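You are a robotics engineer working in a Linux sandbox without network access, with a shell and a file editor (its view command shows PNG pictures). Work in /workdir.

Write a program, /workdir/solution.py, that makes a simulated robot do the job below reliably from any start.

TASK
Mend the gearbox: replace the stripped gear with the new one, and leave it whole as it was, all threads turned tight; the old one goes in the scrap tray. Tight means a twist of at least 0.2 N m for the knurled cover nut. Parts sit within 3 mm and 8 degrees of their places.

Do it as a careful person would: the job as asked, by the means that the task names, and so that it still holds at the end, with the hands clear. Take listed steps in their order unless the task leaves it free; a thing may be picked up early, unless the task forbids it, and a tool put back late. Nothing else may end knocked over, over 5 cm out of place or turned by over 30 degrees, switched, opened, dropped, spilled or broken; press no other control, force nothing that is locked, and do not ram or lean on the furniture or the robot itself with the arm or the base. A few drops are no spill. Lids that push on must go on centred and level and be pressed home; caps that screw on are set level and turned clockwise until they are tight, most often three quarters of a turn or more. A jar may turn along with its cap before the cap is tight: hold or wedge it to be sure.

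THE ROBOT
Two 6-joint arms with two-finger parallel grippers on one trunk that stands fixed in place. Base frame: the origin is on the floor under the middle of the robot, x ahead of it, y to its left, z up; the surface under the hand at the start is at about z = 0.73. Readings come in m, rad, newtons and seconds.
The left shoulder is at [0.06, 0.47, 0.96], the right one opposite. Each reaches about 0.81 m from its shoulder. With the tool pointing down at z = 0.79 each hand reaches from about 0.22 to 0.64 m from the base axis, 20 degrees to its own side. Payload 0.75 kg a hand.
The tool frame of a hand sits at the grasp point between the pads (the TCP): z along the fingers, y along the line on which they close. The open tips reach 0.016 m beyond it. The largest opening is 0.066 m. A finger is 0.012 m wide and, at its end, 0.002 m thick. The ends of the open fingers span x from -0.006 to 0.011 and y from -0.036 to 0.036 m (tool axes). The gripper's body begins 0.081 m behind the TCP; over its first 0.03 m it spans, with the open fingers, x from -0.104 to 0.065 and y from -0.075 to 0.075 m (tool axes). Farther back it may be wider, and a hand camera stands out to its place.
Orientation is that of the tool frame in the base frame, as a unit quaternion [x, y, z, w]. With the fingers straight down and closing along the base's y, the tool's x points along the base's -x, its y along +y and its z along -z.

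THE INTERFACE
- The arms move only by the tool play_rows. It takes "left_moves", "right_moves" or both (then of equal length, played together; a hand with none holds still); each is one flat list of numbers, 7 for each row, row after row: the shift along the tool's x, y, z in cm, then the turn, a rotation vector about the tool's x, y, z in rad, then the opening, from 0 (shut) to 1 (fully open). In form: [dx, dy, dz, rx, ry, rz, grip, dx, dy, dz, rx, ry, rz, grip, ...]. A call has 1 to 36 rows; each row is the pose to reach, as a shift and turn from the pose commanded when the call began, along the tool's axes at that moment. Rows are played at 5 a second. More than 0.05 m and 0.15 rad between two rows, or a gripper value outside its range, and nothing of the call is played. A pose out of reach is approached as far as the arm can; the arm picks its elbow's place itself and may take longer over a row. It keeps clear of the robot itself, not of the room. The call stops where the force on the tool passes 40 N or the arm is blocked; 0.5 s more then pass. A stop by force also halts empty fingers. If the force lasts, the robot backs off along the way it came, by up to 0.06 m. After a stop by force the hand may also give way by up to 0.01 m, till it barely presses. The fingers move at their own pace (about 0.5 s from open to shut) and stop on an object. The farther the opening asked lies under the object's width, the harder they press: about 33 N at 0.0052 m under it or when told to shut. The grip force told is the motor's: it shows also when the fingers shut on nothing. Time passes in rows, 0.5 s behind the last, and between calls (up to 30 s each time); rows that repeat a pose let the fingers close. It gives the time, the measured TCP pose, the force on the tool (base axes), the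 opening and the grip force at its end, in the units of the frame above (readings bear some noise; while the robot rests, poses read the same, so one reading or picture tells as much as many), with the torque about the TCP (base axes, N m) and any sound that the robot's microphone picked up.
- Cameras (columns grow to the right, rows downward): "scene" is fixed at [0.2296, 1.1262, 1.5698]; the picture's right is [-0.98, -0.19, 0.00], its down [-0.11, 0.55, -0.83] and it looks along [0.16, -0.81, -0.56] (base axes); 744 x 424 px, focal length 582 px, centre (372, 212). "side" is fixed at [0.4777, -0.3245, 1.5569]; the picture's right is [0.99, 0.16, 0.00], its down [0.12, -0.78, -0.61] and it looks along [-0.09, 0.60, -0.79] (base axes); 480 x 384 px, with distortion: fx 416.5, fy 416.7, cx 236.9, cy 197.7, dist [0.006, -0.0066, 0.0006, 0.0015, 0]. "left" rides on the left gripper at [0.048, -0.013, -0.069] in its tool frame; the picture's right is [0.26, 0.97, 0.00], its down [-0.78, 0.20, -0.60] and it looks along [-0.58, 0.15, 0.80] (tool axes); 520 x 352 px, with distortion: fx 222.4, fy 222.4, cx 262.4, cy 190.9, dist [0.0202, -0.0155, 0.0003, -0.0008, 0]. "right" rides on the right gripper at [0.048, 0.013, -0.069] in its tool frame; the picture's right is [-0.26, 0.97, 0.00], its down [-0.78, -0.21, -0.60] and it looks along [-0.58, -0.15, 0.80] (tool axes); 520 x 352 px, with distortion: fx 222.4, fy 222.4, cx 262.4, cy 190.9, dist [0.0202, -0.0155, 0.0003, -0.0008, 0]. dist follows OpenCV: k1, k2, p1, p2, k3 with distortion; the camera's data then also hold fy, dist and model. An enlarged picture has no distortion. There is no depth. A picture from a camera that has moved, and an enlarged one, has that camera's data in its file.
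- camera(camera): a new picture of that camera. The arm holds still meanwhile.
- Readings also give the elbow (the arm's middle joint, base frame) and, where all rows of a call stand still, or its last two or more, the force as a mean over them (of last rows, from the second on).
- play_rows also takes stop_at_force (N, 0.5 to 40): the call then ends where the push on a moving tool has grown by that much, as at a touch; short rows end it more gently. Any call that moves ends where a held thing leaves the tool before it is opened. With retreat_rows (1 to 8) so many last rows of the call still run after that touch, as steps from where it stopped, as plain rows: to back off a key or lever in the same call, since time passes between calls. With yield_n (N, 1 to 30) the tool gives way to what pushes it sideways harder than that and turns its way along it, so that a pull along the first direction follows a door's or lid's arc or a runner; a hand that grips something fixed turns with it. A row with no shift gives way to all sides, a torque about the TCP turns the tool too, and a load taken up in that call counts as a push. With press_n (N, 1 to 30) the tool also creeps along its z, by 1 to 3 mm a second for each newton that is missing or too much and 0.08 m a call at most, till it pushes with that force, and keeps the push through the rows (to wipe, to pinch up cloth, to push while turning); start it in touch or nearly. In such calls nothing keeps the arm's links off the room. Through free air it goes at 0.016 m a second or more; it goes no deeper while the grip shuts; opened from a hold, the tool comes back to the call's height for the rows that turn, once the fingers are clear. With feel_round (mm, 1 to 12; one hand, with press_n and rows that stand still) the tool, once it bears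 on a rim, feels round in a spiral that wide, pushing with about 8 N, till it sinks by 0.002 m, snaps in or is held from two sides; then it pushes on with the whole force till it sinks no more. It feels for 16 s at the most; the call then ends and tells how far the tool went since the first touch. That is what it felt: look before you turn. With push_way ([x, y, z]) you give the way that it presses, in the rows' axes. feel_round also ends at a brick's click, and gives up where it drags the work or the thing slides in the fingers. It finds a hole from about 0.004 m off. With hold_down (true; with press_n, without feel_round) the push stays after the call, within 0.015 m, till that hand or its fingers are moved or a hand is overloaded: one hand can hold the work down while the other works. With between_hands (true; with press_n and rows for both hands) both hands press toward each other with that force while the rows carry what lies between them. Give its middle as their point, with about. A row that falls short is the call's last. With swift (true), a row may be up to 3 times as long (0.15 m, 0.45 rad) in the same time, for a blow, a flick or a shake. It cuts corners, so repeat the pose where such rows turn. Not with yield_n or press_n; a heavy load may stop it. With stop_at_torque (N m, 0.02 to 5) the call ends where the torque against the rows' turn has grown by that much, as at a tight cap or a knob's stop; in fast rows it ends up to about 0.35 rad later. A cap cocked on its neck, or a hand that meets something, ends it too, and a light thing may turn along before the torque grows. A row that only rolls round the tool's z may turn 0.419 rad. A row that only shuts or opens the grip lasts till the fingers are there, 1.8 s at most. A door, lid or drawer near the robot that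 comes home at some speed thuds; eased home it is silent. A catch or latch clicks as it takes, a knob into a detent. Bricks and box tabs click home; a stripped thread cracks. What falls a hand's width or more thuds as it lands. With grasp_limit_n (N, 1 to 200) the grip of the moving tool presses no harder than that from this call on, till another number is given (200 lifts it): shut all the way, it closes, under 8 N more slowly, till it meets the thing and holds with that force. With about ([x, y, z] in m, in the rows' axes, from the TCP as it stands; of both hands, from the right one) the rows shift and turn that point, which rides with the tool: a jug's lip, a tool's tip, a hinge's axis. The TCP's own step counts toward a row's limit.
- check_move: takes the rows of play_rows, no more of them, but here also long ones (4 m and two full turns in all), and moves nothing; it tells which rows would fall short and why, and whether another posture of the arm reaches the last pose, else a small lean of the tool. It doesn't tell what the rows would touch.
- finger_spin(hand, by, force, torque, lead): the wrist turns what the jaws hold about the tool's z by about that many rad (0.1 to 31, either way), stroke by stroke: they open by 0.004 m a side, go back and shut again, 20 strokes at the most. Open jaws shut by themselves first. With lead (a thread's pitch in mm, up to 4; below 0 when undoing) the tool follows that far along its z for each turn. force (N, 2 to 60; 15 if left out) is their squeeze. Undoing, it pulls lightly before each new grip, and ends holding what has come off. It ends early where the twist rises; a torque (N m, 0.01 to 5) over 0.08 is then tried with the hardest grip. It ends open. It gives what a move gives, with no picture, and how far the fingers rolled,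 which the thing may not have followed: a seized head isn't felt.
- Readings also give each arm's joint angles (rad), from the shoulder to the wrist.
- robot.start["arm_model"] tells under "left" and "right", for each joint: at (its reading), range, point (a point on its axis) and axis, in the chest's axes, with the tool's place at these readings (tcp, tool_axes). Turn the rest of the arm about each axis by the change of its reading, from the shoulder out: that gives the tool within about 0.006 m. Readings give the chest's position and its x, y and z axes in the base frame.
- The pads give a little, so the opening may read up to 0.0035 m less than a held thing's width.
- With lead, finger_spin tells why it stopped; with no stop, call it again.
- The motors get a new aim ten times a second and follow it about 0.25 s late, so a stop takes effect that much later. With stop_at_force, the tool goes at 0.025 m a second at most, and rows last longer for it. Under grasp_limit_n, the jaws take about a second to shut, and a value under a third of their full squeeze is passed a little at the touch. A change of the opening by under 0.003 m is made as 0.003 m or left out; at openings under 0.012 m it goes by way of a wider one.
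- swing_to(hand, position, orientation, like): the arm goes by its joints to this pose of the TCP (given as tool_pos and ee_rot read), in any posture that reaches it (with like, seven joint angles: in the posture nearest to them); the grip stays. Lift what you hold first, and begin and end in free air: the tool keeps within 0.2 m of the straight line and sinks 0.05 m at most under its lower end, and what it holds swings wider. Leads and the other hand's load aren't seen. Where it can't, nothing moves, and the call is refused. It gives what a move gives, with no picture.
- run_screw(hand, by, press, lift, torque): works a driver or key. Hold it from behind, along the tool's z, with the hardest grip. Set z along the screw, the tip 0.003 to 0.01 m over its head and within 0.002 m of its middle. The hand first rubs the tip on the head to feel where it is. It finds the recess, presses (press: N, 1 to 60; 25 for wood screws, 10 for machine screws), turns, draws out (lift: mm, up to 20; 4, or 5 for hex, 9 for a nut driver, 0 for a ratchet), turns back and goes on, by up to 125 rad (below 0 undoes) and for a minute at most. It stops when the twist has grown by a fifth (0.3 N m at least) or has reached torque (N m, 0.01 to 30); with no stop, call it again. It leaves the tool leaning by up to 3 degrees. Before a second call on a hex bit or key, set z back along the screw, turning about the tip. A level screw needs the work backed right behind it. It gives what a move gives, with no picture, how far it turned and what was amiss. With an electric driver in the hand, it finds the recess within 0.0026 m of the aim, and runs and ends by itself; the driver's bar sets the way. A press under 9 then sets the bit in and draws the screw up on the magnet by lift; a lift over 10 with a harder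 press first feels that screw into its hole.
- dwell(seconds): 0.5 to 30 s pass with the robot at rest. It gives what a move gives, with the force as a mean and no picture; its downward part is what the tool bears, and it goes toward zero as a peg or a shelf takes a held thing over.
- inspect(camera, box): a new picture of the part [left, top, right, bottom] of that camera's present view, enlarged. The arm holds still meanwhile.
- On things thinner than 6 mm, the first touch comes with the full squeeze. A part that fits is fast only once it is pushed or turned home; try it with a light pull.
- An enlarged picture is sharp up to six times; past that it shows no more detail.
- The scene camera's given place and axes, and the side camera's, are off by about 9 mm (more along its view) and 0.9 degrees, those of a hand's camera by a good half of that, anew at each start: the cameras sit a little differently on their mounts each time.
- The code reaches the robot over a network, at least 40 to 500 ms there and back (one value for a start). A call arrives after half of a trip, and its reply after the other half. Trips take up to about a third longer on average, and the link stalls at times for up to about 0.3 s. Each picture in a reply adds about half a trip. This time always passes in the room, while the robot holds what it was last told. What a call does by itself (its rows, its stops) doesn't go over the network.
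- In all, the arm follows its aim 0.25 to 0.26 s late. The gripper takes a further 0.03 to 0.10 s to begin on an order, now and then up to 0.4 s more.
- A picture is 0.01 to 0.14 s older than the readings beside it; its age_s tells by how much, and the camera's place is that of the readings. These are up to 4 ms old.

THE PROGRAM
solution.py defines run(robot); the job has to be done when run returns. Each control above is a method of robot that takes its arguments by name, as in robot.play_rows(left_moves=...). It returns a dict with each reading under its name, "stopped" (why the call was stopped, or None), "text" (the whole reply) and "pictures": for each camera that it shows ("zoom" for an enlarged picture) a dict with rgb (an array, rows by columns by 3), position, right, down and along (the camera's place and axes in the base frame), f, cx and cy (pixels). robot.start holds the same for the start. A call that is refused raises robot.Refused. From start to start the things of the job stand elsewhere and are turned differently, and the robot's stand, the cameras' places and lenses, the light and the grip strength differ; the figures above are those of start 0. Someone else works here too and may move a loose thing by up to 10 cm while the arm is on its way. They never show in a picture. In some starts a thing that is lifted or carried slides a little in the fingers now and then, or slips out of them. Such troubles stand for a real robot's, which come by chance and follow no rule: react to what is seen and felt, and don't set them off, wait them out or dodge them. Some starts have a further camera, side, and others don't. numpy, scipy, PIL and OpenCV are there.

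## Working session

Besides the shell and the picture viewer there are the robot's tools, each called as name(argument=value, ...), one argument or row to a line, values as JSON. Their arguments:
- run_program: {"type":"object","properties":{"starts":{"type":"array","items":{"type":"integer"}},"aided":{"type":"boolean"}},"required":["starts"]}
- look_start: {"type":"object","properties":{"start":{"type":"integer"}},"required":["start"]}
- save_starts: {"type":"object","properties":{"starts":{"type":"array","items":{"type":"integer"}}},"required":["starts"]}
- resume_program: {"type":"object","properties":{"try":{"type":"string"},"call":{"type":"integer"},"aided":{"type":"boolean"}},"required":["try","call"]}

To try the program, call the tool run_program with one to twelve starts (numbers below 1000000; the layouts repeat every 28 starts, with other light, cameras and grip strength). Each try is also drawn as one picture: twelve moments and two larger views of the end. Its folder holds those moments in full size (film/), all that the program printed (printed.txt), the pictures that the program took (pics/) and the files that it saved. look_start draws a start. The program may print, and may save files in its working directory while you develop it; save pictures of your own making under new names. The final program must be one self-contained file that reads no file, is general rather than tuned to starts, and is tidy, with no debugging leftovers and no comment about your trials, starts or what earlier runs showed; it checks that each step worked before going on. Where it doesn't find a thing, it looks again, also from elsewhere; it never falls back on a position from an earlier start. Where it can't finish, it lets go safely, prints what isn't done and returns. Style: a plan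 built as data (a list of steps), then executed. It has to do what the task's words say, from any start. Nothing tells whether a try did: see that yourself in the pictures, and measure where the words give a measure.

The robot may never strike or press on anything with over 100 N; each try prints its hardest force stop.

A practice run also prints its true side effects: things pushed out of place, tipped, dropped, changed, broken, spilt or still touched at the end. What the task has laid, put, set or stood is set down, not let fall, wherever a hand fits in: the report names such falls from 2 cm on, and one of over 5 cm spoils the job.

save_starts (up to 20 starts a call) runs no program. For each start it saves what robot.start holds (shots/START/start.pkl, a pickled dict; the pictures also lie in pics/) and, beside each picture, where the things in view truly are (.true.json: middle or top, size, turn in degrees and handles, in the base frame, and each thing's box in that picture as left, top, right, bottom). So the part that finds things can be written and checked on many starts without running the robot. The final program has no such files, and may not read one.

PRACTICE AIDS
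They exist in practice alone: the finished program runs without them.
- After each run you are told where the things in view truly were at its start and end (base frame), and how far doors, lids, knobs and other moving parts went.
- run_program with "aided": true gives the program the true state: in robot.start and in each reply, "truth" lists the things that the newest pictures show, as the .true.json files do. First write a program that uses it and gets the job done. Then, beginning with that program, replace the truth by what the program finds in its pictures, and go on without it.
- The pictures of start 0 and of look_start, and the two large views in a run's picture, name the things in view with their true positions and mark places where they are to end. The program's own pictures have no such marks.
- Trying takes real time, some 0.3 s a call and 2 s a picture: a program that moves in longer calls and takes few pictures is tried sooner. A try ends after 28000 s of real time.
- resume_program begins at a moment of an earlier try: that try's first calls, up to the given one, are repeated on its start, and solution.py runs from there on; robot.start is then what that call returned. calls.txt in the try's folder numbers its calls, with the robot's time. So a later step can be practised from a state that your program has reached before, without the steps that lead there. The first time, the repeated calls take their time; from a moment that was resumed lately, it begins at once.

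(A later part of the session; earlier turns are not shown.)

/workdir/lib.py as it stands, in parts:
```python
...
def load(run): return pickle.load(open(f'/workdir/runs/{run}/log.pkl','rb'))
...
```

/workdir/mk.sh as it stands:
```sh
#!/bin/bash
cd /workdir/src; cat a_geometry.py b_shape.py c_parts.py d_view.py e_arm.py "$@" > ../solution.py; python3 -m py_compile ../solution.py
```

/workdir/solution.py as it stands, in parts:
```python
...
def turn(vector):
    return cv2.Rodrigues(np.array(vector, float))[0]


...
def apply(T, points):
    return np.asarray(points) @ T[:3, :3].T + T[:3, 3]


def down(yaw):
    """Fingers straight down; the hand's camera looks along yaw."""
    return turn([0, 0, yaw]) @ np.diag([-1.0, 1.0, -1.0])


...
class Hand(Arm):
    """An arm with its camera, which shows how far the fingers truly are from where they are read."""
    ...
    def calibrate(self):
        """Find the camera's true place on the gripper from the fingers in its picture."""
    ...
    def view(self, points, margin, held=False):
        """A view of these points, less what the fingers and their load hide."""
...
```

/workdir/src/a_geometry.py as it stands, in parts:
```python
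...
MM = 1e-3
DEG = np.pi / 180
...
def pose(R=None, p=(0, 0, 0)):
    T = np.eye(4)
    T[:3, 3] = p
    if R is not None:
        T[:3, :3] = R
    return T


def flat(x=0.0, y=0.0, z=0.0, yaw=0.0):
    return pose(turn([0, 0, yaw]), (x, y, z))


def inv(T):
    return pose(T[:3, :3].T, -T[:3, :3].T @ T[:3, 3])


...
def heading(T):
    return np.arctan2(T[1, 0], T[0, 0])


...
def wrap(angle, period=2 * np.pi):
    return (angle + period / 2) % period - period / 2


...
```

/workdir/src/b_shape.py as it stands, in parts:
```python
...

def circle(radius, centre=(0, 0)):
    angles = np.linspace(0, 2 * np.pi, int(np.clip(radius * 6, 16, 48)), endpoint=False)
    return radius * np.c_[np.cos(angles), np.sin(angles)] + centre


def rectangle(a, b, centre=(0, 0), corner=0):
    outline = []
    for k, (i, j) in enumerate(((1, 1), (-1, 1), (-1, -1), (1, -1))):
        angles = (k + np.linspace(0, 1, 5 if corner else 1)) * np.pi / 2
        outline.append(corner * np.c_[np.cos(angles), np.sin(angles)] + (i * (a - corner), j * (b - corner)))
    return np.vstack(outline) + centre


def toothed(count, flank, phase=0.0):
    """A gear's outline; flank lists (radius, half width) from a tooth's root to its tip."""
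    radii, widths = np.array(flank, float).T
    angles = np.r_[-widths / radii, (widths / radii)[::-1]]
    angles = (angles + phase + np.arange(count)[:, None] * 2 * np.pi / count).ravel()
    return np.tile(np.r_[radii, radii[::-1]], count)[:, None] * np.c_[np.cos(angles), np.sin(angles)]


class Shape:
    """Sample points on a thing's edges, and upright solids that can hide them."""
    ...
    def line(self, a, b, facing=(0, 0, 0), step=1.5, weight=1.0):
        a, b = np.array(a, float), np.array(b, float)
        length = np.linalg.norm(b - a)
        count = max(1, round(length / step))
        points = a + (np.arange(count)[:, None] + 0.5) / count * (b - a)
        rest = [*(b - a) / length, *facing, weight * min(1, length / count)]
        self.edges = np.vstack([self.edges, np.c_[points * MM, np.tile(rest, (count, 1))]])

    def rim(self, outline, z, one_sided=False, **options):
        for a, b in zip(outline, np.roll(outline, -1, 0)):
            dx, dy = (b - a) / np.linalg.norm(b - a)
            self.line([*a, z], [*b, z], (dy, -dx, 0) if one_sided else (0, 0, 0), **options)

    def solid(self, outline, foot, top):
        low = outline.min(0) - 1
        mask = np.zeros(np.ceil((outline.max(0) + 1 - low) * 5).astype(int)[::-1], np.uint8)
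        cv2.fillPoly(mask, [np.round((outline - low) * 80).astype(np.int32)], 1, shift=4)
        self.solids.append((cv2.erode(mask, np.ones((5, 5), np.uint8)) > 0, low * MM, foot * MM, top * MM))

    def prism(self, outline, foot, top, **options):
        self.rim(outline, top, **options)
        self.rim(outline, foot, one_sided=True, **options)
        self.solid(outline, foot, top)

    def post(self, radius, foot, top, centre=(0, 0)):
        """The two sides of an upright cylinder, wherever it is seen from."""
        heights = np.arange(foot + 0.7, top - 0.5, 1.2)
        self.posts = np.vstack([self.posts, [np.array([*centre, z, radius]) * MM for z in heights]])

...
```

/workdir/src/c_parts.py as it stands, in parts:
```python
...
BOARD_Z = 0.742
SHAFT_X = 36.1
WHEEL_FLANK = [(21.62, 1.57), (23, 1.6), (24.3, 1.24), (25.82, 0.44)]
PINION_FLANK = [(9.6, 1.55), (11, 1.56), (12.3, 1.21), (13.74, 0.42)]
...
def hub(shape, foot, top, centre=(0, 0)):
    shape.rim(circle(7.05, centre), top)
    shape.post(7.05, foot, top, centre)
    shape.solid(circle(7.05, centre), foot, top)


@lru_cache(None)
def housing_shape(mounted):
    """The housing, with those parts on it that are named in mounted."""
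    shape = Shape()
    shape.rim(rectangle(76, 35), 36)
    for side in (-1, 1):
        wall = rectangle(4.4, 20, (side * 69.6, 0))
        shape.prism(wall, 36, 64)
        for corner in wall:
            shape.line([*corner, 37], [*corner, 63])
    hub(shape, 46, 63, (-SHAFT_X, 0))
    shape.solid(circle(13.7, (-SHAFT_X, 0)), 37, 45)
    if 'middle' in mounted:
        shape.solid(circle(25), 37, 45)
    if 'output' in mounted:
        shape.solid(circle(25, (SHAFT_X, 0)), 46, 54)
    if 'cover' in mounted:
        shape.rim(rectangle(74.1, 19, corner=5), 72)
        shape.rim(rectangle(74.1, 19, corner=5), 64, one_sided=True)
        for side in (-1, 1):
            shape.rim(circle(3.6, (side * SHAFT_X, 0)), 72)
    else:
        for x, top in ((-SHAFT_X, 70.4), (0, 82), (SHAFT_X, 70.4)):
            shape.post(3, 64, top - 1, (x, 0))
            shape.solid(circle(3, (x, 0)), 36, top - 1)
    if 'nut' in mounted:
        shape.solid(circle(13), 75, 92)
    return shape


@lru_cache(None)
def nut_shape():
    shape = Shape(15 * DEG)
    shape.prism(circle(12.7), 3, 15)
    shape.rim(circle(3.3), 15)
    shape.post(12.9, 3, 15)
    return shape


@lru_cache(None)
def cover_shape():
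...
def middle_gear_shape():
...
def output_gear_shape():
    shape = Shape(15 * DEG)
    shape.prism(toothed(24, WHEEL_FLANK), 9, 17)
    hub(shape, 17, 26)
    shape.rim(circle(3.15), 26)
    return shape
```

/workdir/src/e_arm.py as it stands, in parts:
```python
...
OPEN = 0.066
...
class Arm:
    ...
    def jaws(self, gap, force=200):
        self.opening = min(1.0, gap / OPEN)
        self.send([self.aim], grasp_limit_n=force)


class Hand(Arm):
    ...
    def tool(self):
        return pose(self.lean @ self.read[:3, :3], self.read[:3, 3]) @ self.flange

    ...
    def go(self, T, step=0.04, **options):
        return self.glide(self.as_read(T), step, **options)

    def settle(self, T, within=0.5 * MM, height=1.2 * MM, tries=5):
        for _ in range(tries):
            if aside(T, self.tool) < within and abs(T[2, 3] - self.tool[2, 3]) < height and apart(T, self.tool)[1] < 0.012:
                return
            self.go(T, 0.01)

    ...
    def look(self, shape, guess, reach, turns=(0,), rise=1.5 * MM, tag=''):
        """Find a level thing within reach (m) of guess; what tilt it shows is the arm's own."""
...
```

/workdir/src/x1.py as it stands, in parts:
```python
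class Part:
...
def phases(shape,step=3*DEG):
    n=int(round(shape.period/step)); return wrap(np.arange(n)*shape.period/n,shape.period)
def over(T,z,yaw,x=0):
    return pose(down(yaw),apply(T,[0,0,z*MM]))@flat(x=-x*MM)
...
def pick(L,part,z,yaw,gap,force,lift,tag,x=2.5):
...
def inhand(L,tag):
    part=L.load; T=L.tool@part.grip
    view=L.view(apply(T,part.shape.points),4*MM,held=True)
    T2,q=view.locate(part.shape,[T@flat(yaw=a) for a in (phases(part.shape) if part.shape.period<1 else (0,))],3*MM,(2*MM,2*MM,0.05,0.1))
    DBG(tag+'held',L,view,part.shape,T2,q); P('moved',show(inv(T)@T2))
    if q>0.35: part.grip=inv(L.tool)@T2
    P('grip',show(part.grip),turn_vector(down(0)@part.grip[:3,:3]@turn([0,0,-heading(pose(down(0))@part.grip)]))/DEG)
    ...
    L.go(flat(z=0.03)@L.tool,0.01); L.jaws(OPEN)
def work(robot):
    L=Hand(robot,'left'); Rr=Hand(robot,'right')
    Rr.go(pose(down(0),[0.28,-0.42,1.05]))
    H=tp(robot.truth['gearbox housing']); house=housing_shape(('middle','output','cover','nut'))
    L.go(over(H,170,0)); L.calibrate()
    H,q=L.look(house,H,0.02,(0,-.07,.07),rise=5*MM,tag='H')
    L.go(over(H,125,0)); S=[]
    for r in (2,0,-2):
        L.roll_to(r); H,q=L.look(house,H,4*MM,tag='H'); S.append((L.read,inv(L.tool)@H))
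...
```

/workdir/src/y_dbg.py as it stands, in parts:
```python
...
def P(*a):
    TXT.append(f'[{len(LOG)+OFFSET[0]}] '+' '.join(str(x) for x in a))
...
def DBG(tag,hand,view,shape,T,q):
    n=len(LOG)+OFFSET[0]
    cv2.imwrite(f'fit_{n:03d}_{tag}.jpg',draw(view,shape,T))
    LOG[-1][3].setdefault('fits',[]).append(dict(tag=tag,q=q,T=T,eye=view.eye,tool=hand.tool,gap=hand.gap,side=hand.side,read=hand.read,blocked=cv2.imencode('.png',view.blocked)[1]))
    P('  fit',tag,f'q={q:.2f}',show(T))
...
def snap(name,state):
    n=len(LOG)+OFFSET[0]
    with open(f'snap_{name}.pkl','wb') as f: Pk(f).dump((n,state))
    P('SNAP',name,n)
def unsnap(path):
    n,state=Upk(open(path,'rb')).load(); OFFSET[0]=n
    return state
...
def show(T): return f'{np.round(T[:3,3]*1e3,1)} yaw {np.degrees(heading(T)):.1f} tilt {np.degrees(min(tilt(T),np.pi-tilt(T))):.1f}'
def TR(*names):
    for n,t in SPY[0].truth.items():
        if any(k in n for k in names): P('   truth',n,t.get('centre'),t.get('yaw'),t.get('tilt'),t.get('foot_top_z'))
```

View /workdir/v/a.png

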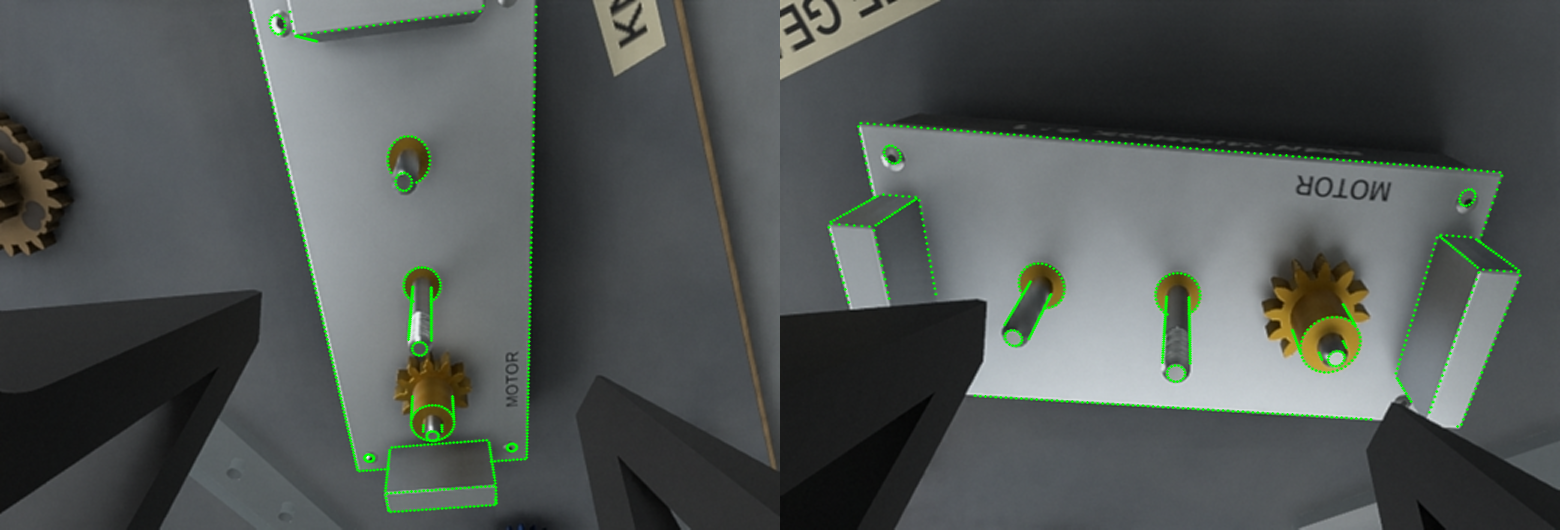

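```bash
cd /workdir; python3 - <<'E'
p='src/c_parts.py'; s=open(p).read()
a=s.index("@lru_cache(None)\ndef housing_shape"); b=s.index("@lru_cache(None)\ndef cover_shape")
s=s[:a]+'''@lru_cache(None)
def housing_shape(mounted):
    """The housing, with those parts on it that are named in mounted."""
    shape = Shape()
    shape.rim(rectangle(76, 35), 36)
    for side in (-1, 1):
        wall = rectangle(4.6, 19.85, (side * 69.6, 0))
        shape.prism(wall, 36, 63.6)
        for corner in wall:
            shape.line([*corner, 37], [*corner, 63])
    hub(shape, 46, 63.1, (-SHAFT_X, 0))
    shape.solid(circle(13.7, (-SHAFT_X, 0)), 37, 45)
    for name, x, wheel in (('middle', 0, 37), ('output', SHAFT_X, 46.5)):
        if name in mounted:
            shape.solid(circle(25, (x, 0)), wheel, wheel + 8)
            hub(shape, 56, 63, (x, 0))
        else:
            shape.rim(circle(6, (x, 0)), 37)
            shape.post(3, 38, 64, (x, 0))
    if 'cover' in mounted:
        shape.rim(rectangle(74.1, 19, corner=5), 72)
        shape.rim(rectangle(74.1, 19, corner=5), 64, one_sided=True)
        for side in (-1, 1):
            shape.rim(circle(3.6, (side * SHAFT_X, 0)), 72)
    else:
        for x, top in ((-SHAFT_X, SIDE_TIP), (0, MIDDLE_TIP), (SHAFT_X, SIDE_TIP)):
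            shape.rim(circle(1.92, (x, 0)), top)
            shape.post(3, 64, top - 1.5, (x, 0))
            shape.solid(circle(3, (x, 0)), 36, top - 1.2)
    if 'nut' in mounted:
        shape.solid(circle(13), 77, 92)
    return shape


@lru_cache(None)
def nut_shape():
    shape = Shape(15 * DEG)
    shape.prism(circle(1, count=48) * np.tile([13, 12.3], 24)[:, None], 5, 15, step=0.85)
    shape.rim(circle(3.35), 15)
    return shape


@lru_cache(None)
def motor_pinion_shape():
    shape = Shape(30 * DEG)
    shape.prism(toothed(12, PINION_FLANK), 0, 8)
    hub(shape, 8, 26)
    shape.solid(circle(3), 26, 33)
    return shape


'''+s[b:]
s=s.replace("SHAFT_X = 36.1\n","SHAFT_X, SIDE_TIP, MIDDLE_TIP = 36.15, 70.4, 82.4\n")
s=s.replace("toothed(24, WHEEL_FLANK), 9, 17)\n    hub(shape, 17, 26)","toothed(24, WHEEL_FLANK), 9.6, 17.45)\n    hub(shape, 17.5, 26)")
open(p,'w').write(s)
p='src/b_shape.py'; s=open(p).read()
s=s.replace("""def circle(radius, centre=(0, 0)):
    angles = np.linspace(0, 2 * np.pi, int(np.clip(radius * 6, 16, 48)), endpoint=False)""","""def circle(radius, centre=(0, 0), count=None):
    angles = np.linspace(0, 2 * np.pi, count or int(np.clip(radius * 6, 16, 48)), endpoint=False)""")
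open(p,'w').write(s)
s=open('src/x1.py').read()
open('src/x0.py','w').write(s[:s.index('def work(')])
E
cat > src/x2.py <<'E'
def err(L,T): return show(inv(T)@L.tool@L.load.grip)
def insert(L,H,house,x,tip,seat,phase,yaw,tag,stops):
    part=L.load
    def goal(z):
        T=H@flat(x*MM,0,z*MM,phase)
        k=round(wrap(yaw+np.pi-heading(T@inv(part.grip)))/part.shape.period)
        return T@flat(yaw=k*part.shape.period)
    G=lambda z:goal(z)@inv(part.grip)
    L.go(pose(G(0)[:3,:3],[*L.tool[:2,3],G(tip+20)[2,3]]))
    L.go(G(tip+15)@flat(x=0.03))
    H,q=L.look(house,H,4*MM,tag='H')
    L.go(G(tip+5),0.02); inhand(L,tag)
    H,q=L.look(house,H,1*MM,rise=0.5*MM,tag='H')
    L.settle(G(tip+2.5),0.4*MM,1*MM,6); P('hover',err(L,goal(0)))
    for z in stops:
        r=L.go(G(z),0.004,free=False); P('down',z,err(L,goal(0)),r['left_force'],L.gap)
        got=(inv(goal(0))@L.tool@part.grip)[2,3]/MM
        if got>max(z,seat)+4:
            P('BLOCKED'); inhand(L,tag); TR(tag); return H,False
    inhand(L,tag); P('seated',err(L,goal(0))); TR(tag,'housing')
    part.pose=goal(seat)
    return H,True
def release(L,gap):
    L.jaws(gap*MM); L.load=None; L.go(flat(z=0.03)@L.tool,0.01); L.jaws(OPEN)
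def work(robot):
    L,Rr,H,nut,cover,out,old=unsnap('/workdir/runs/011_start0/snap_bare.pkl')
    nut.shape=nut_shape(); out.shape=output_gear_shape()
    house=housing_shape(()); H,q=L.look(house,H,3*MM,tag='H'); yaw=wrap(heading(H)+np.pi/2,np.pi)
    S=motor_pinion_shape(); Pn,q=L.look(S,H@flat(-SHAFT_X*MM,0,0.037),1*MM,phases(S),rise=0.4*MM,tag='pinion')
    phase=7.5*DEG-(heading(Pn)-heading(H))/2
    new=Part(middle_gear_shape(),flat(0.4,0.11,H[2,3]))
    L.go(over(new.pose,130,0.5)); L.go(over(new.pose,90,0.5)); new.pose,q=L.look(new.shape,new.pose,8*MM,phases(new.shape),tag='new')
    pick(L,new,35.5,0.5,24,12,20,'new')
    for k in range(3):
        H,ok=insert(L,H,house,0,82.4,37,phase,yaw,'new',(76,64,49,35))
        if k<2 or not ok:
            G=L.tool
            for h in (18,36,54): r=L.go(flat(z=h*MM)@G,0.006,free=False); P('lift',h,show(inv(G)@L.tool),L.gap,r['left_force'])
            inhand(L,'new')
    if not ok: return
    release(L,24); new.pose,q=L.look(new.shape,new.pose,1*MM,phases(new.shape),tag='new'); P(show(inv(H)@new.pose))
    phase=7.5*DEG-(heading(new.pose)+7.5*DEG-heading(H))/2
    L.go(over(H,130,yaw)); L.go(over(out.pose,130,0)); L.go(over(out.pose,80,0)); out.pose,q=L.look(out.shape,out.pose,4*MM,phases(out.shape),tag='output')
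    pick(L,out,35,0,24,12,20,'output')
    H,ok=insert(L,H,housing_shape(('middle',)),SHAFT_X,70.4,37,phase,yaw,'output',(64,50,35))
    if not ok: return
    release(L,24); out.pose,q=L.look(out.shape,out.pose,1*MM,phases(out.shape),tag='output'); P(show(inv(H)@out.pose))
    snap('gears',(L,Rr,H,nut,cover,out,old,new))
    y=np.pi/2
    L.go(over(H,130,yaw)); L.go(over(cover.pose,130,y)); L.go(over(cover.pose,70,y)); cover.pose,q=L.look(cover.shape,cover.pose,4*MM,tag='cover')
    pick(L,cover,17.5,wrap(heading(cover.pose)-y,np.pi)+y,50,12,20,'cover')
    H,ok=insert(L,H,housing_shape(('middle','output')),0,82.4,64,0,wrap(heading(H),np.pi),'cover',(75,62))
    if not ok: return
    release(L,50); cover.pose,q=L.look(cover.shape,cover.pose,1*MM,tag='cover'); P(show(inv(H)@cover.pose))
    snap('covered',(L,Rr,H,nut,cover,out,old,new))
E
./mk.sh y_dbg.py x0.py x2.py
```

```text
(no output)
```

resume_program(
  try="011_start0",
  call=189,
  aided=true,
)

```text
start 0: the program ran to its end; ended at 710 s after 70 calls; force stops 0; side effects: kd double is still touched; picture: runs/012_start0/film.png
truly, at the start (base frame, m): gearbox housing middle [0.387, 0.246, 0.783], turned -117.0 degrees; gear cover middle [0.387, 0.246, 0.81], turned -117.0 degrees; motor pinion middle [0.403, 0.278, 0.792], turned -117.0 degrees; new gear middle [0.4, 0.11, 0.755], turned -79.0 degrees; output gear middle [0.371, 0.214, 0.792], turned -117.0 degrees; knurled cover nut middle [0.387, 0.246, 0.821], turned -117.0 degrees; stripped gear middle [0.387, 0.246, 0.792], turned -117.0 degrees; scrap top [0.433, -0.005, 0.746], turned 132.0 degrees; scrap tray middle [0.433, -0.005, 0.753], turned 132.0 degrees; grey project board middle [0.439, 0.17, 0.736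], turned -93.0 degrees; servo horn pack middle [0.47, 0.62, 0.738], turned -12.0 degrees
truly, at the end (base frame, m): gearbox housing middle [0.387, 0.246, 0.783], turned -117.0 degrees; gear cover middle [0.521, 0.32, 0.746], turned -88.0 degrees; motor pinion middle [0.403, 0.278, 0.792], turned -115.0 degrees; new gear middle [0.39, 0.245, 0.89], turned -133.0 degrees; output gear middle [0.429, 0.411, 0.755], turned -112.0 degrees; knurled cover nut middle [0.338, 0.391, 0.749], turned -71.0 degrees; stripped gear middle [0.501, 0.143, 0.755], turned -119.0 degrees; scrap top [0.433, -0.005, 0.746], turned 132.0 degrees; grey project board middle [0.44, 0.17, 0.736], turned -93.0 degrees; scrap tray middle [0.433, -0.005, 0.753], turned 132.0 degrees; gearbox leaflet middle [0.749, 0.215, 0.863], turned -95.0 degrees; servo horn pack middle [0.47, 0.62, 0.738], turned -12.0 degrees
truly, parts that move: brown mailer right inner wall turns from 90 (shut) to 0 (open) degrees: 0 at the start, 0 to 0 on the way, 0 at the end; brown mailer right wall top turns from 90 (shut) to 0 (open) degrees: 0 at the start, 0 to 0 on the way, 0 at the end; brown mailer right outer wall turns from 90 (shut) to 0 (open) degrees: -0 at the start, -0 to -0 on the way, -0 at the end; brown mailer right front ear turns from 90 (shut) to 0 (open) degrees: -0 at the start, -0 to -0 on the way, -0 at the end; brown mailer right back ear turns from 90 (shut) to 0 (open) degrees: 0 at the start, 0 to 0 on the way, 0 at the end
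```

```bash
cd /workdir; cut -c1-170 runs/012_start0/log.txt
```

```text
[190]   fit H q=0.85 [386.4 243.  741.1] yaw -119.2 tilt 0.0
[191]   fit pinion q=0.82 [404.3 274.8 778.1] yaw -117.2 tilt 0.0
[194]   fit new q=0.91 [397.8 106.5 741.3] yaw 1.2 tilt 0.4
[198]   fit new q=0.86 [398.4 106.9 741. ] yaw 1.3 tilt 0.1
[199] at [-0.1 -0.2  0.6] yaw -0.2 tilt 0.1
[200] gap 0.0126 [ 0.4 -0.7  0.3] yaw 0.1 tilt 0.0
[201] lift 6.666666666666667 [-0.3 -0.1 -0.9] yaw -0.2 tilt 0.1 0.0126 [3.7, -3.6, -3.4]
[202] lift 13.333333333333334 [ 0.4  2.6 -5.1] yaw 0.1 tilt 1.0 0.0126 [3.7, -3.0, -4.3]
[203] lift 20 [  0.6   1.  -14.1] yaw 0.1 tilt 0.6 0.0126 [1.2, -2.8, -3.3]
[204]   fit newheld q=0.84 [397.5 108.1 755.6] yaw -0.2 tilt 0.7
[204] moved [ 0.5 -0.5  0.2] yaw -1.5 tilt 0.1
[204] grip [ 1.9  0.1 35. ] yaw -151.2 tilt 0.1 [ 0.0892  0.0585 -0.    ]
[207]   fit H q=0.83 [386.4 242.6 741. ] yaw -119.1 tilt 0.5
[209]   fit newheld q=0.81 [384.8 241.9 826.7] yaw -52.2 tilt 0.5
[209] moved [ 0.   0.1 -0.1] yaw 0.0 tilt 0.2
[209] grip [ 1.9  0.1 35. ] yaw -151.2 tilt 0.2 [ 0.226  -0.03   -0.0002]
[210]   fit H q=0.84 [386.4 242.5 740.8] yaw -119.2 tilt 0.1
[212] hover [-0.3  0.1 84.6] yaw 0.0 tilt 0.0
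[213] down 76 [ 0.2 -0.  77. ] yaw -0.0 tilt 0.2 [3.2, -2.8, -0.4] 0.0126
[214] down 64 [-0.2  0.5 65.5] yaw -0.0 tilt 0.1 [1.1, -1.1, 0.2] 0.0126
[215] down 49 [-0.   0.3 50.2] yaw 0.1 tilt 0.2 [2.8, -1.7, 0.3] 0.0126
[216] down 35 [-0.3  0.7 37.6] yaw 0.1 tilt 0.1 [0.0, 0.5, 0.7] 0.0126
[217]   fit newheld q=0.73 [386.7 243.4 778.2] yaw -52.6 tilt 0.2
[217] moved [ 0.   0.1 -0.1] yaw -0.1 tilt 0.2
[217] grip [ 1.8  0.2 35.2] yaw -151.1 tilt 0.4 [ 0.4346 -0.0892 -0.0005]
[217] seated [-0.2  0.8 37.4] yaw 0.0 tilt 0.2
[217]    truth gearbox housing [0.387, 0.246, 0.783] -117.0 0 [0.742, 0.824]
[217]    truth new gear [0.387, 0.245, 0.792] -133.0 0 [0.779, 0.805]
[218] lift 18 [  0.2   0.1 -17.2] yaw 0.1 tilt 0.0 0.0126 [2.6, -0.8, -2.1]
[219] lift 36 [  0.5  -0.4 -34.6] yaw 0.1 tilt 0.1 0.0126 [-2.1, 0.4, -3.7]
[220] lift 54 [  0.7   0.1 -52.5] yaw -0.2 tilt 0.1 0.0126 [1.4, -1.8, -3.3]
[221]   fit newheld q=0.81 [386.1 244.  830.9] yaw -52.5 tilt 0.1
[221] moved [ 0.  -0.1  0.2] yaw -0.1 tilt 0.2
[221] grip [ 1.8  0.1 35. ] yaw -151.1 tilt 0.3 [ 0.261  -0.1845  0.0001]
[224]   fit H q=0.86 [385.6 241.8 741. ] yaw -119.1 tilt 0.1
[226]   fit newheld q=0.83 [384.4 242.8 828.2] yaw -52.8 tilt 0.3
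[226] moved [ 0. -0. -0.] yaw -0.0 tilt 0.1
[226] grip [ 1.8  0.1 35. ] yaw -151.0 tilt 0.3 [ 0.2004 -0.2096  0.0002]
[227]   fit H q=0.85 [386.3 242.7 740.9] yaw -119.2 tilt 0.1
[233] hover [ 0.3  0.1 84.8] yaw 0.0 tilt 0.1
[234] down 76 [-0.2  0.1 77.6] yaw -0.0 tilt 0.1 [0.4, 0.7, -0.3] 0.0126
[235] down 64 [-0.1  0.2 65.3] yaw 0.1 tilt 0.1 [1.8, -0.8, 0.0] 0.0126
[236] down 49 [-0.   0.3 51.1] yaw -0.1 tilt 0.2 [1.8, -0.3, 0.1] 0.0126
[237] down 35 [ 0.3  1.  37.3] yaw 0.1 tilt 0.2 [4.2, -1.9, 6.3] 0.0126
[238]   fit newheld q=0.74 [387.1 243.2 778.1] yaw -53.0 tilt 0.3
[238] moved [ 0.   0.1 -0.1] yaw -0.4 tilt 0.2
[238] grip [ 1.7  0.2 35.1] yaw -150.6 tilt 0.3 [ 0.3327 -0.0619 -0.0003]
[238] seated [ 0.3  1.  37.2] yaw -0.3 tilt 0.3
[238]    truth gearbox housing [0.387, 0.246, 0.783] -117.0 0 [0.742, 0.824]
[238]    truth new gear [0.387, 0.246, 0.792] -133.0 0 [0.779, 0.805]
[239] lift 18 [  0.6   0.1 -17.8] yaw 0.0 tilt 0.1 0.0126 [0.0, 0.6, -2.7]
[240] lift 36 [  0.2  -0.5 -36. ] yaw 0.0 tilt 0.1 0.0126 [1.0, -0.1, -3.3]
[241] lift 54 [  0.9   0.  -53.6] yaw -0.1 tilt 0.2 0.0126 [0.3, 0.4, -2.5]
[242]   fit newheld q=0.82 [386.3 243.7 831.9] yaw -52.9 tilt 0.2
[242] moved [ 0.  -0.   0.1] yaw -0.1 tilt 0.2
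[242] grip [ 1.7  0.1 34.9] yaw -150.6 tilt 0.3 [ 0.1896 -0.2662  0.0004]
[245]   fit H q=0.86 [385.7 241.5 741.2] yaw -119.0 tilt 0.1
[247]   fit newheld q=0.81 [384.2 241.4 827.7] yaw -52.5 tilt 0.3
[247] moved [-0. -0.  0.] yaw -0.0 tilt 0.0
[247] grip [ 1.7  0.1 34.9] yaw -150.6 tilt 0.3 [ 0.1771 -0.2568  0.0003]
[248]   fit H q=0.82 [386.4 242.7 741. ] yaw -119.1 tilt 0.1
[253] hover [ 0.3  0.4 85. ] yaw -0.1 tilt 0.2
[254] down 76 [ 2.3  1.4 82. ] yaw -0.0 tilt 0.7 [-1.3, 2.0, 6.8] 0.0126
[254] BLOCKED
[255]   fit newheld q=0.81 [388.  242.2 823.1] yaw -52.8 tilt 1.5
[255] moved [-0.6 -0.5  0.1] yaw -0.2 tilt 2.1
[255] grip [ 2.5  0.  34.8] yaw -150.4 tilt 1.9 [-0.1377  1.8608  0.0141]
[255]    truth new gear [0.389, 0.245, 0.837] -133.0 2 [0.823, 0.851]
[256] lift 18 [ -0.7  -0.  -17.5] yaw 0.0 tilt 0.1 0.0126 [1.8, -0.7, -2.8]
[257] lift 36 [ -0.8  -1.4 -35.8] yaw -0.0 tilt 0.2 0.0126 [3.0, -2.5, -1.1]
[258] lift 54 [ -1.3   0.2 -54. ] yaw 0.0 tilt 0.1 0.0126 [0.7, -0.4, -2.6]
[259]   fit newheld q=0.83 [389.1 242.1 877.1] yaw -52.8 tilt 1.3
[259] moved [ 0. -0.  0.] yaw -0.0 tilt 0.1
[259] grip [ 2.5 -0.  34.8] yaw -150.4 tilt 1.7 [-0.2006  1.7367  0.0127]
```

```bash
cd /workdir
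cat > src/x3.py <<'E'
def work(robot):
    L=Hand(robot,'left'); Rr=Hand(robot,'right')
    for h in (L,Rr):
        try: h.calibrate()
        except Trouble as e: P(e)
    def shot(h):
        v=h.view(apply(h.tool@h.mount,[(-9,-9,1),(9,9,1)]),0); DBG('survey',h,v,None,flat(),0)
    home=lambda h,s:h.go(pose(down(0),[0.28,s*0.42,1.05]))
    home(Rr,-1)
    for x,y in ((0.42,0.36),(0.43,0.12)):
        L.go(pose(turn([0,0.3,0])@down(0),[x,y,1.02])); shot(L)
    home(L,1); robot.camera(camera='scene')
    for x,y in ((0.42,-0.30),(0.43,-0.08)):
        Rr.go(pose(turn([0,0.3,0])@down(0),[x,y,1.02])); shot(Rr)
E
./mk.sh y_dbg.py x3.py; python3 - <<'E'
import json,numpy as np,glob
for s in range(28):
    T={}
    for f in glob.glob(f'/workdir/shots/{s}/pics/*.true.json'):
        for t in json.load(open(f))['things']: T[t['name']]=t
    b=T['grey project board']; a=np.radians(b['yaw']); R=np.array([[np.cos(a),np.sin(a)],[-np.sin(a),np.cos(a)]])
    loc=lambda n:np.round(R@(np.array(T[n]['centre'][:2])-b['centre'][:2])*1000).astype(int) if n in T else None
    lf=T.get('gearbox leaflet',{})
    print(s,b['centre'][:2],b['yaw'],'H',loc('gearbox housing'),T['gearbox housing']['yaw']-b['yaw'],'N',loc('new gear'),'T',loc('scrap tray'),'L',loc('gearbox leaflet'),lf.get('size'),lf.get('yaw',0)-b['yaw'])
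E
```

```text
0 [0.439, 0.17] -93.0 H [-73 -56] -24.0 N [ 62 -36] T [175   3] L None None 93.0
1 [0.397, 0.152] -92.0 H [ 13 -73] -30.0 N [-50  35] T [206 -40] L [116 317] [0.42, 0.193, 0.265] 3.0
2 [0.351, 0.136] -92.0 H [-9 59] -4.0 N [-52 -68] T [251  10] L [-39 296] [0.42, 0.193, 0.265] 4.0
3 [0.45, 0.026] -41.0 H [-48  34] -48.0 N [93 -3] T [216 -35] L [104 336] [0.42, 0.193, 0.265] -5.0
4 [0.367, 0.138] -91.0 H [-54   4] 28.0 N [103  52] T [250  12] L [153 325] [0.42, 0.193, 0.265] 2.0
5 [0.336, 0.092] -88.0 H [-54 -26] -9.0 N [221 -62] T [130  63] L [-134  302] [0.42, 0.193, 0.265] -1.0
6 [0.376, 0.113] -90.0 H [22 49] 20.0 N [146 -44] T [250  12] L None None 90.0
7 [0.478, 0.119] -93.0 H [ -7 -67] -21.0 N [135  16] T [250  10] L None None 93.0
8 [0.388, -0.004] -92.0 H [ -5 -54] 8.0 N [118  37] T [250   9] L [-10 352] [0.42, 0.193, 0.265] 6.0
9 [0.423, 0.082] -90.0 H [-29 -41] 46.0 N [127 -58] T [250   8] L None None 90.0
10 [0.345, 0.092] -93.0 H [-56  62] -40.0 N [121 -27] T [215 -13] L None None 93.0
11 [0.317, 0.1] -89.0 H [-40  37] -44.0 N [89 31] T [250  11] L [-22 322] [0.42, 0.193, 0.265] -4.0Traceback (most recent call last):
  File "<stdin>", line 6, in <module>
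KeyError: 'grey project board'
```

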